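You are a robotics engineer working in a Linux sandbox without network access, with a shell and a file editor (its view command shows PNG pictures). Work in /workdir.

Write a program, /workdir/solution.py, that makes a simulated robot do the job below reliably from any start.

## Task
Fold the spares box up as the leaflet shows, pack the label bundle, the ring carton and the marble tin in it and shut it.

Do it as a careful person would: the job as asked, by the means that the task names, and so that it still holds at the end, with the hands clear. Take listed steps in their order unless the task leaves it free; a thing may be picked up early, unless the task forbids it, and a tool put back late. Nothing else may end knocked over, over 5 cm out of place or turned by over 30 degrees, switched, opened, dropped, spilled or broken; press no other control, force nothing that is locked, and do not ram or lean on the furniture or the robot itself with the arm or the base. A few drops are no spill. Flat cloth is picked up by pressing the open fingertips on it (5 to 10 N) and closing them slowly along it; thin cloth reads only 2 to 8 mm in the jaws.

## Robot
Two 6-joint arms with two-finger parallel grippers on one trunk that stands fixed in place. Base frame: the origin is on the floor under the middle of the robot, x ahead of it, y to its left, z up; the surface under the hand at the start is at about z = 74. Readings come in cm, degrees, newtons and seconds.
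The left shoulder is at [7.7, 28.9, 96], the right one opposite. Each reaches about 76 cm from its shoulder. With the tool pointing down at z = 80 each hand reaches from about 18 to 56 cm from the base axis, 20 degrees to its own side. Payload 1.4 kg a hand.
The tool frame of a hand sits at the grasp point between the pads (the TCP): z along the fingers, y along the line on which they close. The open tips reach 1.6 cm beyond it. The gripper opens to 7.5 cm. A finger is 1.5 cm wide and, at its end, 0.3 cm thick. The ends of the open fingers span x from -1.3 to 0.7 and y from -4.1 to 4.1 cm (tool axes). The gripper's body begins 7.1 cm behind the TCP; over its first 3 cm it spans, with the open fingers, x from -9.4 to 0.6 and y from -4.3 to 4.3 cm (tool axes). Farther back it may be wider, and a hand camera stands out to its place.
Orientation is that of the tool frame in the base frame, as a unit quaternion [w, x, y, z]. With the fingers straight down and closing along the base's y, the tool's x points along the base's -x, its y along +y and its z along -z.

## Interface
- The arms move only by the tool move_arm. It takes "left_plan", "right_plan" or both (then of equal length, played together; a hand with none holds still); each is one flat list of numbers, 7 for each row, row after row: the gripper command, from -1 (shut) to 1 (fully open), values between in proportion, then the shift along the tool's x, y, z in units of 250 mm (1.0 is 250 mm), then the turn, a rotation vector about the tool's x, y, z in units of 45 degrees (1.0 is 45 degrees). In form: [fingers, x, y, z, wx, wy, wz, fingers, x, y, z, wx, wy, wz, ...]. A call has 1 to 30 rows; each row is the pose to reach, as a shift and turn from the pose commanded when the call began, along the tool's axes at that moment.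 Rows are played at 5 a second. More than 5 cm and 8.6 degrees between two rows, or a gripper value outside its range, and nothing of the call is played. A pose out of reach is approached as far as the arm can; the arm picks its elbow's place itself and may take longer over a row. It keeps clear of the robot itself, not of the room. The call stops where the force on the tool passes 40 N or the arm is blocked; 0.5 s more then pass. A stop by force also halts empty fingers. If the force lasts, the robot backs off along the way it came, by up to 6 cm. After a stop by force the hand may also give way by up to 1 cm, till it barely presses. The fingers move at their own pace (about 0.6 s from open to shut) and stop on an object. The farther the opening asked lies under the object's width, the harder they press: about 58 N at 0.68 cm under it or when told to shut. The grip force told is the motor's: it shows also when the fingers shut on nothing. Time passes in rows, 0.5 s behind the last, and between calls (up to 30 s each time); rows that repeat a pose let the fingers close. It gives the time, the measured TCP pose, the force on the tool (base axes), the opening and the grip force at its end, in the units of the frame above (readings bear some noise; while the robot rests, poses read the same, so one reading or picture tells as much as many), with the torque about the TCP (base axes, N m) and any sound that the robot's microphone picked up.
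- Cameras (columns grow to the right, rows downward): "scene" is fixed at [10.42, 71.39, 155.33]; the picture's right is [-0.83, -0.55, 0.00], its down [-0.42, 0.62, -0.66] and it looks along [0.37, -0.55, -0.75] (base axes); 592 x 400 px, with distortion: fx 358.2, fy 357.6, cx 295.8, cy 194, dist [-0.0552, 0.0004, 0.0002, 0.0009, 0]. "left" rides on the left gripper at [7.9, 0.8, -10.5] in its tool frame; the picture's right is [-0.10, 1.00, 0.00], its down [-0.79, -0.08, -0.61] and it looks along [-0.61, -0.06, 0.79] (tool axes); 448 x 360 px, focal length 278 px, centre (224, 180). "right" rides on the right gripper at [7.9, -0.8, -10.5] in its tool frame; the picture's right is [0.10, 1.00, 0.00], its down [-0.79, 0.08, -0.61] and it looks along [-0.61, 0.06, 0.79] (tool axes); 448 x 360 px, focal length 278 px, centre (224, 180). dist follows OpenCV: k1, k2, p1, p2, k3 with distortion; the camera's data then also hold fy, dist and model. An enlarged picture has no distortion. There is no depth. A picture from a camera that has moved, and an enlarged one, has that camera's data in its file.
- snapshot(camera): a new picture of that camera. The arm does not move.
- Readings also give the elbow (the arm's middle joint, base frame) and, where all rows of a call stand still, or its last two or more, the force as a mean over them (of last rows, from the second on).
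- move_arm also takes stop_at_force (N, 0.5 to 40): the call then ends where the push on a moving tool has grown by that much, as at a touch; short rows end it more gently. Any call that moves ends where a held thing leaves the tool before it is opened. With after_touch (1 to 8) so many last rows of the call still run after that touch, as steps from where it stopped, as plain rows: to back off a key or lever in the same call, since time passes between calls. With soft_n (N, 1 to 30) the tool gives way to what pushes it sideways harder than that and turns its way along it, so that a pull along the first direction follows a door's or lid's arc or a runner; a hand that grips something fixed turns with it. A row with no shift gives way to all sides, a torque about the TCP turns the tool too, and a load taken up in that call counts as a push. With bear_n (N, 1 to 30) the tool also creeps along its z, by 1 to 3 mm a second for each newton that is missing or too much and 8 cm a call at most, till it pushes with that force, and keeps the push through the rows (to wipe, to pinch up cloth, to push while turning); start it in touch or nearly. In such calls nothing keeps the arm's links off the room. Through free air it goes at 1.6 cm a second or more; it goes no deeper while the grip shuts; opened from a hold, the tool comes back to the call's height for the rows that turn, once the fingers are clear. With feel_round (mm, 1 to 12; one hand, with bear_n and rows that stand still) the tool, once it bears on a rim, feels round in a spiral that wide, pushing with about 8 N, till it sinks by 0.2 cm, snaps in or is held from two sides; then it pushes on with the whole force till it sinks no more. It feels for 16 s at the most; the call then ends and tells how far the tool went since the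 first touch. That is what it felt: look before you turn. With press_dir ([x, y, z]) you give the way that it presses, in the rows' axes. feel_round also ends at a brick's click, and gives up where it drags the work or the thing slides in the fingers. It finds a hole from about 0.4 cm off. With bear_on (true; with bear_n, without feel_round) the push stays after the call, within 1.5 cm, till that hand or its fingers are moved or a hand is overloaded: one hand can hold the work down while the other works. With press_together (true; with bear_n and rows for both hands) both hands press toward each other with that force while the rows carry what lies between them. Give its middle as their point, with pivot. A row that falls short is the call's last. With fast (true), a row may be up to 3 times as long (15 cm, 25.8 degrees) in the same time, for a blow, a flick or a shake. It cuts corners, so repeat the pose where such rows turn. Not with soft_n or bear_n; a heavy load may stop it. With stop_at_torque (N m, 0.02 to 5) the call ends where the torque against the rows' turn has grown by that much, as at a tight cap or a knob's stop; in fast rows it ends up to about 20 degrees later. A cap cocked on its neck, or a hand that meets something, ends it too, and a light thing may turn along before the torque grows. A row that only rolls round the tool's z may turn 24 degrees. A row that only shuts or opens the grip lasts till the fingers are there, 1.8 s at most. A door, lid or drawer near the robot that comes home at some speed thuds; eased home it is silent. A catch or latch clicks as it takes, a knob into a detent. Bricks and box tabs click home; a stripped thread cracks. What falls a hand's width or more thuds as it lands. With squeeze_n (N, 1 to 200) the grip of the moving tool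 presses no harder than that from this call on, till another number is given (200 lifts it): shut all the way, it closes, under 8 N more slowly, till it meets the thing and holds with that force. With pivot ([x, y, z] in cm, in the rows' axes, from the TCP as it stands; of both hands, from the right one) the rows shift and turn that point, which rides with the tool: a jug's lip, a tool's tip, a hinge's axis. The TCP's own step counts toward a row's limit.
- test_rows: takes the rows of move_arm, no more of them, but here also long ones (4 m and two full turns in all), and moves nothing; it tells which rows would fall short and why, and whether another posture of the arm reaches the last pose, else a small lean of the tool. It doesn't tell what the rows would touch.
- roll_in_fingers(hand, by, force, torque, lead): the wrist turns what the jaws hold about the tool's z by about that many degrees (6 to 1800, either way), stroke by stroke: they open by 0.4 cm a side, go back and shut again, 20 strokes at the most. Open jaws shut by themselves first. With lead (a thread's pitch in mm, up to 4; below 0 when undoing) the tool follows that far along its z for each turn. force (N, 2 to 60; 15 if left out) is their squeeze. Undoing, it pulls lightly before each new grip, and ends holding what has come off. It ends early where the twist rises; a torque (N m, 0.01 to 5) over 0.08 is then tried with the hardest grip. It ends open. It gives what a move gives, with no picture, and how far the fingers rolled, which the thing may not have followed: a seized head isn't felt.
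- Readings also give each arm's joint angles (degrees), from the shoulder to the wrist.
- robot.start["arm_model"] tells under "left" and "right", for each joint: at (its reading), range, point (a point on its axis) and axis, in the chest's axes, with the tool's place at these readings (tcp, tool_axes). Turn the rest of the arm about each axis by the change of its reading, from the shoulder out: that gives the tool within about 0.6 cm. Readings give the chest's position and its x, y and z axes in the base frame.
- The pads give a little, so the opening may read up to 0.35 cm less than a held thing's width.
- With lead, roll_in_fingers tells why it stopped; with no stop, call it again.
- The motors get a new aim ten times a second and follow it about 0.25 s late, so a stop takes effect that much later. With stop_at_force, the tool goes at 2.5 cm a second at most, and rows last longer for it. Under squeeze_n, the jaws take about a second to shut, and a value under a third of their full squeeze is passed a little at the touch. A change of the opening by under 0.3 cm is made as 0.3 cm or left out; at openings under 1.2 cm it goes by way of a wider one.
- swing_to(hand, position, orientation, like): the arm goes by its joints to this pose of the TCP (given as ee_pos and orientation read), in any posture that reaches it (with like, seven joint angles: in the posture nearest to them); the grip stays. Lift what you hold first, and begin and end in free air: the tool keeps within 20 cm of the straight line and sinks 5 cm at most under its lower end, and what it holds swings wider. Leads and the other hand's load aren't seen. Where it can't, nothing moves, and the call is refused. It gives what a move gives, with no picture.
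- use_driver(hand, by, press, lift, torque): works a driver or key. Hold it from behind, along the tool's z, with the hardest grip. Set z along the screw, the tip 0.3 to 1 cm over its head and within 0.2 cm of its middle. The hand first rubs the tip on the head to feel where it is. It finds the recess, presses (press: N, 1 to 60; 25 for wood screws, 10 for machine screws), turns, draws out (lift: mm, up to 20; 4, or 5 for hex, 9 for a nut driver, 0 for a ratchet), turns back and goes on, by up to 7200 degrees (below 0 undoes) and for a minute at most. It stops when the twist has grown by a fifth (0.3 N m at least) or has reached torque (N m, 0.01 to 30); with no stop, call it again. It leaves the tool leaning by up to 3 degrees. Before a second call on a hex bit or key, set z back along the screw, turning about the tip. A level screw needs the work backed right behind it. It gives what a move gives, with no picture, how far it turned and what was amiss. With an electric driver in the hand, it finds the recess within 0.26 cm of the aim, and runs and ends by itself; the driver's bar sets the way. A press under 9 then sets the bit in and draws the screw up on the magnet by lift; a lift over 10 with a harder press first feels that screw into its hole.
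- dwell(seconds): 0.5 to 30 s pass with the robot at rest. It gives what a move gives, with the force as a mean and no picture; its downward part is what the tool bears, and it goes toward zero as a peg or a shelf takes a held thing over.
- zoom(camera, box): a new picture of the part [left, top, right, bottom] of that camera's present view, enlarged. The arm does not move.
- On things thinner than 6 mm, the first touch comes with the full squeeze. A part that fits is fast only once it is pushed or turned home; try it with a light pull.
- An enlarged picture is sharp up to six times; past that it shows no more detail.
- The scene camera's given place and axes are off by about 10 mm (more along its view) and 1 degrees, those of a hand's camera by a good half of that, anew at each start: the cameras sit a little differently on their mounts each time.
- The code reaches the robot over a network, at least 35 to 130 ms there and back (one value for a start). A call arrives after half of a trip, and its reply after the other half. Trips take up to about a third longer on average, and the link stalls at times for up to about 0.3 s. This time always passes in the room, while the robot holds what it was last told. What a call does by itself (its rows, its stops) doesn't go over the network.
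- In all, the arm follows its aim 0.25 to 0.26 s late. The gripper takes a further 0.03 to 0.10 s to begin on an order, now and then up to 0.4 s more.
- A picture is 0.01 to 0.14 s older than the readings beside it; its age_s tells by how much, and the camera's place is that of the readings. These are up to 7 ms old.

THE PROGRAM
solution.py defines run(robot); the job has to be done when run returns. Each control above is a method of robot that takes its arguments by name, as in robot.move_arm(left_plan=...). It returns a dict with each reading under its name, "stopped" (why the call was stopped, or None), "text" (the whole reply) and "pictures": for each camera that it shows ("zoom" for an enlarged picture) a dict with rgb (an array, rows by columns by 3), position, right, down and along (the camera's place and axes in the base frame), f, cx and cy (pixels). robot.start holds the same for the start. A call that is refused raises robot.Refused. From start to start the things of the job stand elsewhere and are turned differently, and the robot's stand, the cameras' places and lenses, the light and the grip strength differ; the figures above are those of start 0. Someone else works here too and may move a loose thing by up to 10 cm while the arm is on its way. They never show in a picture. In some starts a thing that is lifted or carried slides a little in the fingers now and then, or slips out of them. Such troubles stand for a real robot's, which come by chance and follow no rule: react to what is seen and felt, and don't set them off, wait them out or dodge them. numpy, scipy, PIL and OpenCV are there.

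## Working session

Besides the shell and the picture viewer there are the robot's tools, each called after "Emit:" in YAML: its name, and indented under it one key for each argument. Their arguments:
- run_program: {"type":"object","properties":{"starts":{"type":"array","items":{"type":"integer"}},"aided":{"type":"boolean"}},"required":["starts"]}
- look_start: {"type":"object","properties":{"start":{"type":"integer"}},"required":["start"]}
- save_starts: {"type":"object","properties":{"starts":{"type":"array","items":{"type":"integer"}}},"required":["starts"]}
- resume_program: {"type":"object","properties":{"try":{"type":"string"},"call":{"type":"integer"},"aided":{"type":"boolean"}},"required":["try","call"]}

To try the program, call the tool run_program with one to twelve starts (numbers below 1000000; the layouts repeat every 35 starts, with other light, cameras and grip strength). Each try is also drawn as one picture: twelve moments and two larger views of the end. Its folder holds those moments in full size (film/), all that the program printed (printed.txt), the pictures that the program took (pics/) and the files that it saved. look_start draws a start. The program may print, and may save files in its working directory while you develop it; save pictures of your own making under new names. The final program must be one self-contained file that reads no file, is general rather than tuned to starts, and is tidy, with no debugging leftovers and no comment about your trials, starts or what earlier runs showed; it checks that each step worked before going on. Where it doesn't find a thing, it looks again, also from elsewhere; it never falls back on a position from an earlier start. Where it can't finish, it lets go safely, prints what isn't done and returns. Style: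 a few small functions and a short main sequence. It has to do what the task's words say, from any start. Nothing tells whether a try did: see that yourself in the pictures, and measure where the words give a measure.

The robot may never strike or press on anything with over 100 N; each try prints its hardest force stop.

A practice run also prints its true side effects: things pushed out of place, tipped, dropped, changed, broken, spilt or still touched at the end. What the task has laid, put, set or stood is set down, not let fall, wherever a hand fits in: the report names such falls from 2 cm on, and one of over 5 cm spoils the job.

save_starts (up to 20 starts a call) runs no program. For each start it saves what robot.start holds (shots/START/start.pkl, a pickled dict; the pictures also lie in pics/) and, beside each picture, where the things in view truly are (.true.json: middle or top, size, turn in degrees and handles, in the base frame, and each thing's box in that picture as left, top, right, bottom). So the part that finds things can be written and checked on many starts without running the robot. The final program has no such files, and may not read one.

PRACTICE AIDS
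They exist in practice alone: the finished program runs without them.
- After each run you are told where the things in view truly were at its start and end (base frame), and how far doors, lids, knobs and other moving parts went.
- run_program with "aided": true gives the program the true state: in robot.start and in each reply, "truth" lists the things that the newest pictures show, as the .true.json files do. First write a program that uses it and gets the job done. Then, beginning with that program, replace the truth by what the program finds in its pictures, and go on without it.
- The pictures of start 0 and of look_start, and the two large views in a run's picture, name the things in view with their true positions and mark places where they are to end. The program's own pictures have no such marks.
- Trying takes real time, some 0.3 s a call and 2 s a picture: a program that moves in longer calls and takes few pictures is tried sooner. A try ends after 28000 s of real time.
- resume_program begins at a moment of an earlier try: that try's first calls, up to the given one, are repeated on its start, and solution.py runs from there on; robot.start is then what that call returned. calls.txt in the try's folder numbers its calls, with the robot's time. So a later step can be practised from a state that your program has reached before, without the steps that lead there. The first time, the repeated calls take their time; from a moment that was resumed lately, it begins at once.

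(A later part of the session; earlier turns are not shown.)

```bash
cd /workdir; cat parts/1_geo.py parts/2_vis.py
```

```text
"""Fold the spares box as its leaflet shows, pack the three things in it and shut it.

Lengths are in cm, angles in degrees, forces in N. The box frame has its origin under the middle
of the box's floor, x across the box and y toward the lid.
"""
from collections import namedtuple

import cv2
import numpy as np
from scipy.optimize import least_squares
from scipy.spatial.transform import Rotation

TABLE = 74.0
UP = np.array([0.0, 0.0, 1.0])


class Stuck(Exception):
    """A step of the job could not be done."""


# ---------------------------------------------------------------- frames

def turn(vector):
    """The rotation matrix of a rotation vector."""
    return Rotation.from_rotvec(np.radians(vector)).as_matrix()


def turned(matrix):
    """The rotation vector of a rotation matrix."""
    return np.degrees(Rotation.from_matrix(matrix).as_rotvec())


def heading(angle):
    return np.array([np.cos(np.radians(angle)), np.sin(np.radians(angle)), 0.0])


def bearing(vector):
    return np.degrees(np.arctan2(vector[1], vector[0]))


def wrap(angle):
    return (angle + 180) % 360 - 180


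class Frame:
    """A rigid motion; call it to map points."""

    def __init__(self, R=np.eye(3), t=(0, 0, 0)):
        self.R, self.t = np.asarray(R, float), np.asarray(t, float)

    def __call__(self, *point):
        return np.asarray(point[0] if len(point) == 1 else point, float) @ self.R.T + self.t

    def __matmul__(self, other):
        return Frame(self.R @ other.R, self(other.t))

    @property
    def inv(self):
        return Frame(self.R.T, -self.R.T @ self.t)

    @property
    def yaw(self):
        return bearing(self.R[:, 0])

    def toward(self, other, share):
        return Frame(self.R @ turn(share * turned(self.R.T @ other.R)), self.t + share * (other.t - self.t))


def on_table(x, y, yaw):
    return Frame(turn(yaw * UP), (x, y, TABLE))


def pointing(roll, lean=0.0, toward=0.0):
    """Fingers down with the tool's x along the bearing roll, their tips then swung toward a bearing."""
    return turn(lean * heading(toward - 90)) @ turn(roll * UP) @ np.diag([1.0, -1.0, -1.0])


# ---------------------------------------------------------------- the arms' geometry

SHOULDER = {"left": np.array([6.0, 30.0, 96.0]), "right": np.array([6.0, -30.0, 96.0])}
UPPER_ARM, FOREARM, WRIST, CRANK = 26.4, 25.22, 7.39, 13.76
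HAND = np.array([4.43, 0.0, 16.63])
LOWEST = np.array([-140, -88, 22, -88, -88, -118])
HIGHEST = np.array([140, 118, 175, 88, 88, 118])
HAND_CORNERS = np.array([(x, s * y, z) for s in (-1, 1) for x, y, z in (
    (0.6, 4, 1.6), (0.6, 6.2, -4), (-9.2, 6.2, -4), (-9.2, 6.2, -7), (0.6, 6.2, -7), (9.5, 2, -10.5))])
CHEST = (16.6, 88)


def joints_for(side, tool):
    """The joint angles that give a tool frame; a place out of reach gives a straight arm."""
    wrist = tool(-HAND) - SHOULDER[side]
    swing = bearing(wrist)
    out, along = heading(swing), tool.R[:, 2]
    pitch = np.arctan2(along @ out, along[2]) % (2 * np.pi)
    r, z = wrist @ out - 2.0 - WRIST * np.sin(pitch), wrist[2] - WRIST * np.cos(pitch)
    elbow = np.arccos(np.clip((r * r + z * z - UPPER_ARM ** 2 - FOREARM ** 2) / (2 * UPPER_ARM * FOREARM), -1, 1))
    lift = np.arctan2(r, z) - np.arctan2(FOREARM * np.sin(elbow), UPPER_ARM + FOREARM * np.cos(elbow))
    normal = out * np.cos(pitch) - UP * np.sin(pitch)
    roll = np.arctan2(np.cross(normal, tool.R[:, 0]) @ along, normal @ tool.R[:, 0])
    tilt = np.arcsin(np.clip(along @ heading(swing + 90), -1, 1))
    return np.degrees([0, lift, elbow, pitch - lift - elbow, tilt, roll]) + [swing, 0, CRANK, -CRANK, 0, 0]


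def chain(side, joints):
    """The tool frame at these joint angles, each joint's axis and a point on it."""
    out, across = heading(joints[0]), heading(joints[0] + 90)
    pitch, (tilt, roll) = sum(joints[1:4]), np.radians(joints[4:])

    def way(angle):
        return out * np.sin(np.radians(angle)) + UP * np.cos(np.radians(angle))

    links = [SHOULDER[side], 2.0 * out, UPPER_ARM * way(joints[1]), FOREARM * way(joints[1] + joints[2] - CRANK),
             WRIST * way(pitch), np.zeros(3)]
    points, normal = np.cumsum(links, axis=0), way(pitch + 90)
    z = way(pitch) * np.cos(tilt) + across * np.sin(tilt)
    x = normal * np.cos(roll) + np.cross(z, normal) * np.sin(roll)
    R = np.column_stack([x, np.cross(z, x), z])
    return Frame(R, points[-1] + R @ HAND), np.array([UP, across, across, across, -normal, z]), points


def leeway(side, tool):
    """How far the joints stay from their limits at this tool frame."""
    joints = joints_for(side, tool)
    return min(np.min(joints - LOWEST), np.min(HIGHEST - joints))


def clear_of_chest(tool):
    """The tool frame, moved forward as far as the robot needs to keep the hand off its chest."""
    corners = tool(HAND_CORNERS)
    return Frame(t=(np.max(CHEST[0] - corners[corners[:, 2] < CHEST[1], 0], initial=0), 0, 0)) @ tool


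# ---------------------------------------------------------------- the box's shape

CARD = 0.27
Panel = namedtuple("Panel", "parent hinge axis corners")


def both(corners):
    """Complete the corners of a panel that is symmetric about the box's middle line."""
    return corners + [(-x, y) for x, y in reversed(corners)]


def box_panels():
    """The blank's panels in flat box coordinates, each after its parent; -1 is the near side."""
    panels = {
        "floor": Panel(None, (0, 0), (1, 0), both([(10.15, -7.9), (10.15, 7.9)])),
        "front": Panel("floor", (0, -7.9), (-1, 0), both([(10.2, -13.23), (10.2, -7.9)])),
        "top": Panel("front", (0, -13.23), (-1, 0), both([(9.95, -13.92), (9.95, -13.23)])),
        "inner": Panel("top", (0, -13.92), (-1, 0), both(
            [(3.9, -19.1), (4.1, -19.4), (7.1, -19.4), (7.3, -19.1), (9.7, -19.1), (9.93, -13.92)])),
        "back": Panel("floor", (0, 7.9), (1, 0), both([(10.1, 7.9), (10.1, 13.19)])),
        "lid": Panel("back", (0, 13.19), (1, 0), both([(9.7, 13.19), (9.7, 27.92)])),
        "flap": Panel("lid", (0, 27.92), (1, 0), both([(9.3, 27.92), (8.3, 32.35)])),
    }
    ear = [(10.4, 7.57), (15.3, 7.57), (15.3, 11.5), (14.3, 13.45), (10.4, 13.45)]
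    wing = [(9.7, 13.7), (11.3, 14.6), (12.8, 16.3), (14.15, 18.6), (14.15, 25.4), (9.7, 27.2)]
    for s in (-1, 1):
        side = [(10.15, -7.57), (15.45, -7.57), (15.45, 7.57), (10.15, 7.57)]
        panels["side", s] = Panel("floor", (s * 10.15, 0), (0, -s), [(s * x, y) for x, y in side][::s])
        panels["wing", s] = Panel("lid", (s * 9.7, 0), (0, -s), [(s * x, y) for x, y in wing][::s])
        for e in (-1, 1):
            panels["ear", s, e] = Panel(("side", s), (0, e * 7.57), (e, 0), [(s * x, e * y) for x, y in ear][::s * e])
    return panels


PANELS = box_panels()


def folded(angles):
    """For each panel, the frame that takes its flat coordinates to where these hinge angles put it."""
    frames = {None: Frame()}
    turns = turn([angles.get(name, 0) * np.array([*panel.axis, 0.0]) for name, panel in PANELS.items()])
    for (name, panel), R in zip(PANELS.items(), turns):
        pivot = np.array([*panel.hinge, CARD / 2])
        frames[name] = frames[panel.parent] @ Frame(R, pivot - R @ pivot)
    return np.array([frames[name].R for name in PANELS]), np.array([frames[name].t for name in PANELS])


def bounds(corners):
    """The eight lines (outward normal, offset) that bound a panel, taken as convex."""
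    hull = cv2.convexHull(np.float32(corners))[:, 0]
    sides = np.roll(hull, -1, axis=0) - hull
    outward = np.c_[sides[:, 1], -sides[:, 0]] / np.linalg.norm(sides, axis=1)[:, None]
    return np.resize(np.c_[outward, (hull * outward).sum(1)], (8, 3)).T


BOUNDS = np.array([bounds(panel.corners) for panel in PANELS.values()])


def within(points, margin=0.0):
    """For each panel, which flat points lie in it when it is grown by a margin."""
    return (points[..., :2] @ BOUNDS[:, :2] - BOUNDS[:, 2:]).max(-1) < margin


def panel_edges(step=0.5):
    """Points along the cut edges and creases: their panel, the panel beyond (-1 for none), flat place and outward normal."""
    found = []
    for number, panel in enumerate(PANELS.values()):
        corners = np.array(panel.corners)
        for a, b in zip(corners, np.roll(corners, -1, axis=0)):
            length = np.linalg.norm(b - a)
            count, normal = round(length / step), np.array([b[1] - a[1], a[0] - b[0]]) / length
            found += [(number, *(a + (b - a) * (k + 0.5) / count), CARD / 2, *normal, 0) for k in range(count if length > 0.5 else 0)]
    owners, points, normals = np.array(found)[:, 0].astype(int), np.array(found)[:, 1:4], np.array(found)[:, 4:]
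    beyond = within(points + 0.05 * normals) & (np.arange(len(PANELS))[:, None] != owners)
    beyond = np.where(beyond.any(0), beyond.argmax(0), -1)
    return [part[beyond < owners] for part in (owners, beyond, points, normals)]


EDGE_PANEL, EDGE_BEYOND, EDGE_POINT, EDGE_NORMAL = panel_edges()


def place_points(frames, owners, points):
    return np.einsum("nij,nj->ni", frames[0][owners], points) + frames[1][owners]


def from_panels(frames, point):
    """A point of the box frame in each panel's flat coordinates."""
    return np.einsum("pji,pj->pi", frames[0], point - frames[1])


def card_depth(frames, eye, points, margin=0.0):
    """Where rays from the eye through points first meet the card: 1 is at the point, infinity nowhere."""
    start, rays = from_panels(frames, eye)[:, None], (points - eye) @ frames[0]
    share = (CARD / 2 - start[..., 2]) / np.where(abs(rays[..., 2]) < 1e-6, 1e-6, rays[..., 2])
    return np.where((share > 0) & within(start + share[..., None] * rays, margin), share, np.inf).min(0)


# ---------------------------------------------------------------- pictures

def stated_camera(picture):
    return Frame(np.column_stack([picture["right"], picture["down"], picture["along"]]), picture["position"])


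def pixels(picture, points):
    """Where points, given in the camera's frame, show in its picture."""
    x, y = (points[..., k] / np.maximum(points[..., 2], 0.1) for k in (0, 1))
    if "dist" in picture:
        k1, k2, p1, p2, k3 = picture["dist"]
        r = np.minimum(x * x + y * y, 2)
        gain = 1 + r * (k1 + r * (k2 + r * k3))
        x, y = x * gain + 2 * p1 * x * y + p2 * (r + 2 * x * x), y * gain + p1 * (r + 2 * y * y) + 2 * p2 * x * y
    return np.stack([picture["f"] * x + picture["cx"], picture.get("fy", picture["f"]) * y + picture["cy"]], -1)


def sample(image, at, border=cv2.BORDER_CONSTANT):
    at = at.astype(np.float32)
    return cv2.remap(image, at[..., 0], at[..., 1], cv2.INTER_LINEAR, borderMode=border)


def blurred(image, blur):
    return cv2.GaussianBlur(np.float32(image), (0, 0), blur)


def brightness(picture):
    """The picture's log brightness, less its greyness, so that the card stands out from whatever lies behind it."""
    rgb = blurred(picture["rgb"], 0.8)
    return np.log(np.maximum(rgb[..., 0] + 0.5 * rgb[..., 1] - 0.8 * rgb[..., 2], 0) + 8)


def brown_parts(picture):
    """Where the picture is brown, as card and table are, and not grey, as the robot is."""
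    rgb = blurred(picture["rgb"], 0.8) + 4
    return cv2.erode(np.float32((rgb[..., 0] - rgb[..., 2]) / (rgb[..., 0] + rgb[..., 2]) > 0.13), np.ones((3, 3)))


FINGER_HULL = np.array([(x, y, z) for x, z, thick in ((0.7, 1.7, 0.5), (-1.3, 1.7, 0.5), (0.7, -5.5, 2.5), (-9.6, -5.5, 2.5))
                        for y in (0, thick)])


def past_fingers(picture, mount, width):
    """Where a hand's picture isn't taken up by the hand itself."""
    clear = np.ones(picture["rgb"].shape[:2], np.float32)
    clear[int(0.75 * len(clear)):] = 0
    for s in (-1, 1):
        corners = pixels(picture, mount.inv((FINGER_HULL + (0, width / 2, 0)) * (1, s, 1)))
        cv2.fillConvexPoly(clear, cv2.convexHull(np.int32(corners)), 0)
    return cv2.erode(clear, np.ones((11, 11)))


def slopes(light, usable, blur, floor):
    """The direction in which the brightness grows, weakened where it hardly changes."""
    slope = np.dstack(np.gradient(blurred(light, blur)))
    return (slope * (usable / (np.linalg.norm(slope, axis=-1) + floor))[..., None]).astype(np.float32)


def rim(frames, eye):
    """The cut edges that the eye sees against the table: their panels, flat points and flat outward normals."""
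    eyes = from_panels(frames, eye)[EDGE_PANEL] - EDGE_POINT
    facing = np.sign(eyes[:, 2]) * np.where((eyes * EDGE_NORMAL).sum(1) > 0, -1, 1)
    points = EDGE_POINT + np.outer(facing, UP) * CARD / 2
    free = np.isinf(card_depth(frames, eye, place_points(frames, EDGE_PANEL, EDGE_POINT + 0.45 * EDGE_NORMAL)))
    return EDGE_PANEL[free], points[free], EDGE_NORMAL[free]


def search_blank(picture, camera):
    """The place of the flat blank that fits the picture best, and how well (0 to 1)."""
    scale, half = 1.5, 57
    x, y = np.meshgrid(np.arange(-10, 100, 1 / scale), np.arange(-45, 75, 1 / scale), indexing="ij")
    at = pixels(picture, camera.inv(np.dstack([x, y, np.full_like(x, TABLE)])))
    slope = slopes(sample(brightness(picture), at, cv2.BORDER_REPLICATE), sample(brown_parts(picture), at), 0.8, 0.06)
    _, points, normals = rim(folded({}), 100 * UP)
    found = []
    for yaw in range(-180, 180, 3):
        stencil, R = np.zeros((2 * half + 1, 2 * half + 1, 2), np.float32), turn(yaw * UP)
        cells = np.round(points @ R.T * scale).astype(int) + half
        np.add.at(stencil, (cells[:, 0], cells[:, 1]), -(normals @ R.T)[:, :2])
        score = sum(cv2.filter2D(slope[..., k], -1, stencil[..., k], borderType=cv2.BORDER_CONSTANT) for k in (0, 1))
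        found.append((score.max() / len(points), x.flat[score.argmax()], y.flat[score.argmax()], yaw))
    score, *place = max(found)
    return on_table(*place), score


def nudged(frame, change):
    return Frame(turn(change[3:6]) @ frame.R, frame.t + change[:3])


def in_picture(picture, camera, frames, edges):
    """Pixels of edge points and the outward normals there."""
    owners, points, normals = edges
    at, on, out = (pixels(picture, camera.inv(place_points(frames, owners, points + 0.1 * shift)))
                   for shift in (0, np.cross(UP, normals), normals))
    across = (on - at)[:, ::-1] * (1, -1)
    across /= np.linalg.norm(across, axis=1, keepdims=True) + 1e-9
    return at, across * np.sign(((out - at) * across).sum(1))[:, None]


def edge_offsets(light, clear, at, across, reach):
    """How far along each normal the picture falls from bright to dark, and where it clearly does."""
    steps = np.arange(-reach - 2, reach + 2.1, 0.5)
    lines = at[:, None] + steps[:, None] * across[:, None]
    values, usable, steps = sample(light, lines), sample(clear, lines) > 0.9, steps[2:-2]
    fall = np.where(usable[:, :-4] & usable[:, 4:], values[:, :-4] - values[:, 4:], 0)
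    best = (fall * (1 - 0.5 * (steps / (reach + 1)) ** 2))[:, 1:-1].argmax(1) + 1
    a, b, c = (fall[np.arange(len(best)), best + k] for k in (-1, 0, 1))
    return steps[best] + 0.25 * np.clip((a - c) / np.minimum(a - 2 * b + c, -1e-6), -2, 2), (b > 0.07) & (a > 0) & (c > 0)


def aim_camera(picture, camera, sweep=10):
    """Turn a roughly known camera (box frame) till the flat blank's outline lies on the picture's edges."""
    slope = slopes(brightness(picture), picture["clear"], 3, 0.02)[..., ::-1].copy()
    frames = folded({})
    edges = [part[::2] for part in rim(frames, camera.t)]
    swings = [(i, j) for i in range(-sweep, sweep + 1) for j in range(-sweep, sweep + 1)]
    found = []
    for twist in range(-8, 9, 2):
        R = camera.R @ turn([(i, j, twist) for i, j in swings])
        across = in_picture(picture, Frame(camera.R @ turn(twist * UP), camera.t), frames, edges)[1]
        score = -(sample(slope, pixels(picture, (edges[1] - camera.t) @ R)) * across).sum((1, 2))
        found.append((score.max(), R[score.argmax()]))
    return Frame(max(found, key=lambda item: item[0])[1], camera.t)


def fit_edges(picture, model, spread, reaches):
    """Fit the numbers that model turns into (camera in the box frame, panel frames) to the picture's edges.

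    They are expected near zero, within spread. Gives them, their information matrix and the matched points' panels.
    """
    light, x, prior = brightness(picture), np.zeros(len(spread)), np.diag(1.0 / np.square(spread))
    for reach in reaches:
        camera, frames = model(x)
        edges = rim(frames, camera.t)
        at, across = in_picture(picture, camera, frames, edges)
        offset, clear = edge_offsets(light, picture["clear"], at, across, reach)
        owners, points, target, across = edges[0][clear], edges[1][clear], ((at * across).sum(1) + offset)[clear], across[clear]

        def miss(x):
            camera, frames = model(x)
            return (pixels(picture, camera.inv(place_points(frames, owners, points))) * across).sum(1) - target

        error = miss(x)
        slope = np.array([(miss(x + 0.01 * step) - error) / 0.01 for step in np.eye(len(x))]).T
        change = np.zeros(len(x))
        for _ in range(5):
            weight = 0.25 / (1 + ((error + slope @ change) / (reach / 3)) ** 2) ** 2
            information = (slope.T * weight) @ slope
            change = -np.linalg.solve(information + prior, (slope.T * weight) @ error + prior @ x)
        x = x + change
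    return x, information, owners[abs(miss(x)) < 1.5]


def fingertip_pixels(pictures):
    """Where the two open fingertips show: they stay grey while the brown ground behind them changes."""
    rgb = np.array([picture["rgb"] for picture in pictures], np.float32)
    tint = blurred(np.percentile(rgb[..., 0] - rgb[..., 2], 70, axis=0), 0.7)
    tips = []
    for columns in (slice(85, 205), slice(240, 360)):
        part = tint[95:215, columns]
        grey = part < (np.median(part[:15]) + np.percentile(part, 3)) / 2.4
        labels = cv2.connectedComponents(grey.astype(np.uint8))[1]
        rows, cols = np.nonzero(labels == np.bincount(labels[-1][labels[-1] > 0]).argmax())
        tips.append((cols[rows < rows.min() + 5].mean() + columns.start, rows.min() + 95))
    return np.array(tips)
```

```bash
cd /workdir; cat parts/3_ctl.py parts/4_cal.py
```

```text
# ---------------------------------------------------------------- moving the arms

OPEN = 7.5
TIP = 1.6
MOST_GIVE = 11.8
STIFFNESS = np.array([80.0, 80.0, 80.0, 12.0, 10.0, 10.0])
FLAW_SPREAD = np.array([2, 2, 2, 3.5, 3, 3] + [0.7] * 3 + [0.6] * 3 + [1.2, 1.2, 0.5, 0.4])
Way = namedtuple("Way", "tool width push step", defaults=[np.zeros(3), 1.0])


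def way(point, R, width=OPEN, finger=0, push=(0, 0, 0), step=2.5):
    """A waypoint with a fingertip (finger -1 or 1 along the tool's y; 0 for their middle) at a point.

    There the hand is to push with the given force; it gets there in rows of step cm.
    """
    return Way(Frame(R, point - R @ (0, finger * width / 2, TIP)), width, np.asarray(push, float), step)


def pose_in(reply, side):
    w, x, y, z = reply[side + "_orientation"]
    return Frame(Rotation.from_quat([x, y, z, w]).as_matrix(), reply[side + "_ee_pos"])


def outreach(joints):
    return (UPPER_ARM * np.sin(np.radians(joints[1])) + FOREARM * np.sin(np.radians(joints[1] + joints[2] - CRANK))) / 40


def bent(joints, flaws):
    """How far the true joint angles lie from their readings."""
    return flaws[:6] + np.eye(6)[1] * (0.9 + flaws[15]) * outreach(joints)


def true_tool(side, joints, flaws):
    return Frame(t=flaws[12:15]) @ chain(side, joints + bent(joints, flaws))[0]


class Arm:
    """One arm: its readings, its commanded pose and the flaws that set the true hand apart from the readings.

    The flaws are six joint offsets, the camera's shift and turn on its mount, the arm's shift and its sag.
    """

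    def __init__(self, side, start):
        self.side, self.flaws, self.slack = side, np.zeros(len(FLAW_SPREAD)), np.zeros(6)
        self.mount = pose_in(start, side).inv @ stated_camera(start["pictures"][side])
        self.read(start)
        self.restart()

    def read(self, reply):
        self.joints = joints_for(self.side, pose_in(reply, self.side))
        self.width, self.force = reply[self.side + "_gripper_width"], np.array(reply[self.side + "_force"])
        self.holding = reply[self.side + "_grasp_force"] > 2.5 and self.width > 0.12

    def restart(self):
        """Take the present pose as the commanded one."""
        self.command = chain(self.side, self.joints)[0]
        self.goal = Way(self.tool, self.width, np.zeros(3), 1.0)

    @property
    def tool(self):
        return true_tool(self.side, self.joints, self.flaws)

    @property
    def camera(self):
        return self.tool @ nudged(self.mount, self.flaws[6:12])

    def tip(self, finger=0):
        return self.tool(0, finger * self.width / 2, TIP)

    def unwound(self, route):
        """The route with a waypoint halfway through each big turn, so that the wrist goes the way round that it can."""
        ways = []
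        for start, goal in zip([self.goal, *route], route):
            if np.linalg.norm(turned(start.tool.R.T @ goal.tool.R)) > 100:
                halfway = chain(self.side, (joints_for(self.side, start.tool) + joints_for(self.side, goal.tool)) / 2)[0]
                ways.append(goal._replace(tool=Frame(halfway.R, (start.tool.t + goal.tool.t) / 2)))
            ways.append(goal)
        return ways

    def counts(self, route):
        """The number of rows for each leg of a route."""
        legs = [(start.tool.inv @ goal.tool, goal.step) for start, goal in zip([self.goal, *route], route)]
        return [int(max(np.linalg.norm(leg.t), np.linalg.norm(turned(leg.R)) / 2.7) / step) + 1 for leg, step in legs]

    def rows(self, route, counts):
        """Commanded poses that lead along the route, with the joints' friction and give allowed for."""
        rows, reached = [(self.command, self.goal.width)], self.joints
        for goal, count in zip(route, counts):
            start, self.goal = self.goal, goal
            for share in np.arange(1, count + 1) / count:
                joints = joints_for(self.side, Frame(t=-self.flaws[12:15]) @ start.tool.toward(goal.tool, share))
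                joints -= bent(joints, self.flaws)
                self.slack, reached = np.clip(self.slack + (joints - reached) / 0.2, -1, 1), joints
                tool, axes, points = chain(self.side, joints)
                torques = np.cross(axes, tool(0, 0, TIP) - points) @ (start.push + share * (goal.push - start.push)) / 100
                friction = np.array([0.25, 0.3 + 1.1 * outreach(joints), 0.75, 0.8, 0.8, 0.9])
                give = np.degrees(torques / STIFFNESS)
                give *= MOST_GIVE / max(MOST_GIVE, *abs(give), np.linalg.norm(chain(self.side, joints + give)[0].t - tool.t))
                aim = joints + self.slack * friction + give
                aim, last = clear_of_chest(chain(self.side, np.clip(aim, LOWEST + 1, HIGHEST - 1))[0]), rows[-1][0]
                parts = int(max(np.linalg.norm(aim.t - last.t) / 4.9, np.linalg.norm(turned(last.R.T @ aim.R)) / 8.5)) + 1
                rows += [(last.toward(aim, k / parts), start.width + share * (goal.width - start.width))
                         for k in range(1, parts + 1)]
        return rows[1:]

    def plan(self, rows):
        numbers = []
        for pose, width in rows:
            step = self.command.inv @ pose
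            numbers += [np.clip(2 * width / OPEN - 1, -1, 1), *step.t / 25, *turned(step.R) / 45]
        self.command = rows[-1][0]
        return [float(number) for number in numbers]


class Bench:
    """The robot, with what is known of the box: its place and its hinge angles."""

    def __init__(self, robot):
        self.robot, self.box, self.angles, self.locked, self.stopped = robot, None, {}, (), False
        self.left, self.right = Arm("left", robot.start), Arm("right", robot.start)

    def take(self, reply):
        for arm in (self.left, self.right):
            arm.read(reply)
        return reply

    def move(self, arm, *route, **options):
        return self.move_both({arm: arm.unwound(route)}, **options)

    def move_both(self, routes, in_step=False, **options):
        counts = {arm: arm.counts(route) for arm, route in routes.items()}
        rows = {arm: arm.rows(route, np.max(list(counts.values()), 0) if in_step else counts[arm])
                for arm, route in routes.items()}
        count, told = max(map(len, rows.values())), ""
        for first in range(0, count, 30):
            plans = {arm.side + "_plan": arm.plan((own + own[-1:] * count)[first:min(first + 30, count)])
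                     for arm, own in rows.items()}
            reply = self.take(self.robot.move_arm(**plans, **options))
            if reply["stopped"] or "short by" in reply["text"]:
                for arm in (self.left, self.right):
                    arm.restart()
                self.stopped = True
                raise Stuck(reply["stopped"] or "a pose was out of reach")
            told += reply["text"]
        return told

    def release(self, arm):
        """Open the fingers a little if they hold something."""
        if arm.holding:
            self.move(arm, *[Way(arm.tool, min(arm.width + 2.5, OPEN))] * 4)

    def recover(self):
        """After a stop the robot's aim is known only roughly: lift the hands and give it a new one."""
        if self.stopped:
            arms, self.stopped = (self.left, self.right), False
            for arm in arms:
                self.release(arm)
            self.move_both({arm: [Way(Frame(t=max(TABLE + 12 - arm.tip()[2], 0) * UP) @ arm.tool, arm.width)] for arm in arms})
            for arm in arms:
                arm.restart()
                x, y, z, w = Rotation.from_matrix(arm.command.R).as_quat()
                self.take(self.robot.swing_to(hand=arm.side, position=arm.command.t.tolist(), orientation=[w, x, y, z]))

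    def wait(self, seconds):
        return self.take(self.robot.dwell(seconds=seconds))

    def picture(self, camera):
        return self.robot.snapshot(camera=camera)["pictures"][camera]

    def look(self, arm):
        """A picture from a hand's camera, with that camera's true frame and the part that the hand leaves clear."""
        picture = self.picture(arm.side)
        return dict(picture, camera=arm.camera, clear=past_fingers(picture, arm.tool.inv @ arm.camera, arm.width))


# ---------------------------------------------------------------- finding the blank and gauging the arms

FINGERTIPS = np.array([[0.55, -3.97, 1.4], [0.55, 3.97, 1.4]])
PARKED = {"left": (31, 39, 91), "right": (31, -34, 91)}
GAUGE_VIEWS = {
    "left": [(50, 22, 81, 165, 30, -100), (33, 32, 81, 140, 35, 110), (31, 35, 84, 100, 25, -40), (31, 7, 84, 85, 30, -70),
             (32, -2, 84, 125, 25, 40), (30, 15, 81, 200, 35, -140), (35, 18, 81, 245, 25, 60), (44, 35, 87, 270, 15, 110)],
    "right": [(49, -16, 88, 245, 25, 100), (42, 1, 82, 295, 25, 130), (30, -5, 80, 320, 35, 110), (29, -8, 83, 275, 25, 70),
              (36, -13, 83, 225, 25, 60), (34, 2, 82, 240, 30, 0), (40, 14, 80, 220, 30, 100), (31, 9, 85, 155, 10, 40)],
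}


def park(bench, *arms):
    """Take the hands up and then back to their own sides."""
    routes = {}
    for arm in arms:
        tool, place = arm.goal.tool, np.array(PARKED[arm.side])
        routes[arm] = [way(np.r_[tool(0, 0, TIP)[:2], max(tool.t[2], 86)], tool.R, arm.goal.width),
                       way(place, pointing(bearing(place - SHOULDER[arm.side]) + 180), step=3)]
    bench.move_both(routes)


def sight(bench, arm, picture, sweep):
    """Where the picture of the flat blank puts the arm's camera in the box frame, and how firmly; None if unclear."""
    rough, frames = aim_camera(picture, bench.box.inv @ arm.camera, sweep), folded({})
    x, information, matched = fit_edges(picture, lambda x: (nudged(rough, x), frames), [2] * 3 + [4] * 3, (14, 8, 5, 3, 3))
    if len(matched) < 60:
        return None
    doubt = np.linalg.inv(information + 1e-3 * np.eye(6)) + np.diag([0.08] * 3 + [0.15] * 3) ** 2
    return arm.joints, nudged(rough, x), np.linalg.cholesky(np.linalg.inv(doubt)).T


def solve_flaws(bench, arm, sights, pictures, box_spread):
    """Fit the arm's flaws and the box's place to these sights; gives the number of sights that agree."""
    tips = fingertip_pixels(pictures) if len(pictures) > 5 else None
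    spread = np.r_[FLAW_SPREAD, box_spread * np.array([1, 1, 2])]

    def box_at(x):
        return on_table(*(bench.box.t[:2] + x[16:18]), bench.box.yaw + x[18])

    def misses(x):
        mount, parts = nudged(arm.mount, x[6:12]), []
        for joints, seen, weight in sights:
            camera = box_at(x).inv @ true_tool(arm.side, joints, x) @ mount
            parts.append(weight @ np.r_[camera.t - seen.t, turned(camera.R @ seen.R.T)])
        if tips is not None:
            parts.append(1.5 * (pixels(pictures[0], mount.inv(FINGERTIPS)) - tips).ravel())
        return np.concatenate(parts + [x / spread])

    x = np.r_[arm.flaws, 0, 0, 0]
    for loss in ("soft_l1", "cauchy"):
        x = least_squares(misses, x, loss=loss, f_scale=1.5, x_scale=spread, ftol=1e-3).x
    agreeing = np.sum(np.abs(misses(x)[:6 * len(sights)]).reshape(-1, 6).max(1) < 8)
    arm.flaws, bench.box = x[:16], box_at(x)
    arm.goal = arm.goal._replace(tool=arm.tool)
    return agreeing


def gauge(bench, arm, box_spread):
    """Look at the flat blank from many sides to learn where the hand truly is; tells whether enough views agree."""
    sights, pictures, agreeing = [], [], 0
    for view in GAUGE_VIEWS[arm.side]:
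        bench.move(arm, way(np.array(view[:3]), pointing(*view[3:])))
        pictures.append(bench.look(arm))
        seen = sight(bench, arm, pictures[-1], 10 if len(sights) < 3 else 5)
        if seen:
            sights.append(seen)
            agreeing = solve_flaws(bench, arm, sights, pictures, box_spread)
    park(bench, arm)
    return agreeing >= 5


def reaching(arm, point, roll=None, toward=None, least=0, margin=22):
    """An orientation with the least lean at which the arm reaches the point in comfort."""
    outward = bearing(point - SHOULDER[arm.side])
    for lean in range(least, 50, 3):
        R = pointing(outward + 180 if roll is None else roll, lean, outward if toward is None else toward)
        if joints_for(arm.side, Frame(t=-arm.flaws[12:15]) @ way(point, R).tool)[2] > LOWEST[2] + margin:
            break
    return R


def view_blank(bench, arm, box_spread=2.5):
    """Look down on the flat blank; tells whether it lies about where expected."""
    point = bench.box(-3, 9, 17) if arm.side == "left" else bench.box(-3, -15, 15)
    point[0] = max(point[0], 31)
    bench.move(arm, way(point, reaching(arm, point, margin=35), step=3))
    picture = bench.look(arm)
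    seen = sight(bench, arm, picture, 10)
    return seen is not None and solve_flaws(bench, arm, [seen], [picture], box_spread) == 1


def find_blank(bench):
    pictures = bench.robot.start["pictures"]
    for attempt in range(3):
        guesses = [search_blank(picture, stated_camera(picture)) for picture in pictures.values()]
        for bench.box, score in sorted(guesses, key=lambda guess: -guess[1]):
            if score > 0.3 and abs(bench.box.yaw) < 70 and view_blank(bench, bench.left):
                return
        bench.move(bench.left, way(np.array([34 + 5 * attempt, 26 - 12 * attempt, 96]), pointing(180)))
        pictures = {camera: bench.picture(camera) for camera in ("scene", "left")}
    raise Stuck("the box's blank wasn't found")


def slide(bench, spots, start, target, posture=reaching, press=7):
    """Slide something from one frame to another under the shut fingers, which press on spots of it (its own frame)."""
    places = [start.toward(target, share) for share in np.linspace(0, 1, 6)]

    def at(arm, place, height, push=(0, 0, 0), step=1.0):
        return way(place(spots[arm]) + height * UP, posture(arm, place(spots[arm]) + 4 * UP), 0, 0, push, step)

    bench.move_both({arm: [at(arm, start, 7, step=3), at(arm, start, 2, step=2), at(arm, start, 0, -4 * UP, 0.7)] for arm in spots})
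    routes = {}
    for arm, spot in spots.items():
        level, shift = arm.tip()[2] - start(spot)[2], target(spot) - start(spot)
        push = press * (0.6 * shift / max(np.linalg.norm(shift), 1.0) - UP)
        routes[arm] = [at(arm, start, level, -press * UP)] + [at(arm, place, level, push) for place in places + places[-1:] * 2]
    bench.move_both(routes, in_step=True)
    bench.move_both({arm: [Way(arm.tool, 0, -2 * UP, 1), Way(Frame(t=8 * UP) @ arm.tool, 0, np.zeros(3), 2)] for arm in spots})


def lay_out(bench, target):
    """Bring the flat blank to where both hands can work on it."""
    for attempt in range(4):
        if np.linalg.norm((bench.box.t - target.t) * (1, 0.5, 0)) < 0.8 and abs(bench.box.yaw - target.yaw) < 2.5:
            return
        slide(bench, {arm: (np.clip(1.2 * (32 - bench.box(0, y, 0)[0]), 0, 7.5), y, 0)
                      for arm, y in ((bench.left, 18), (bench.right, -16.3))}, bench.box, target)
        bench.box = target
        park(bench, bench.right)
        if not view_blank(bench, bench.left):
            raise Stuck("the blank was lost from sight")
```

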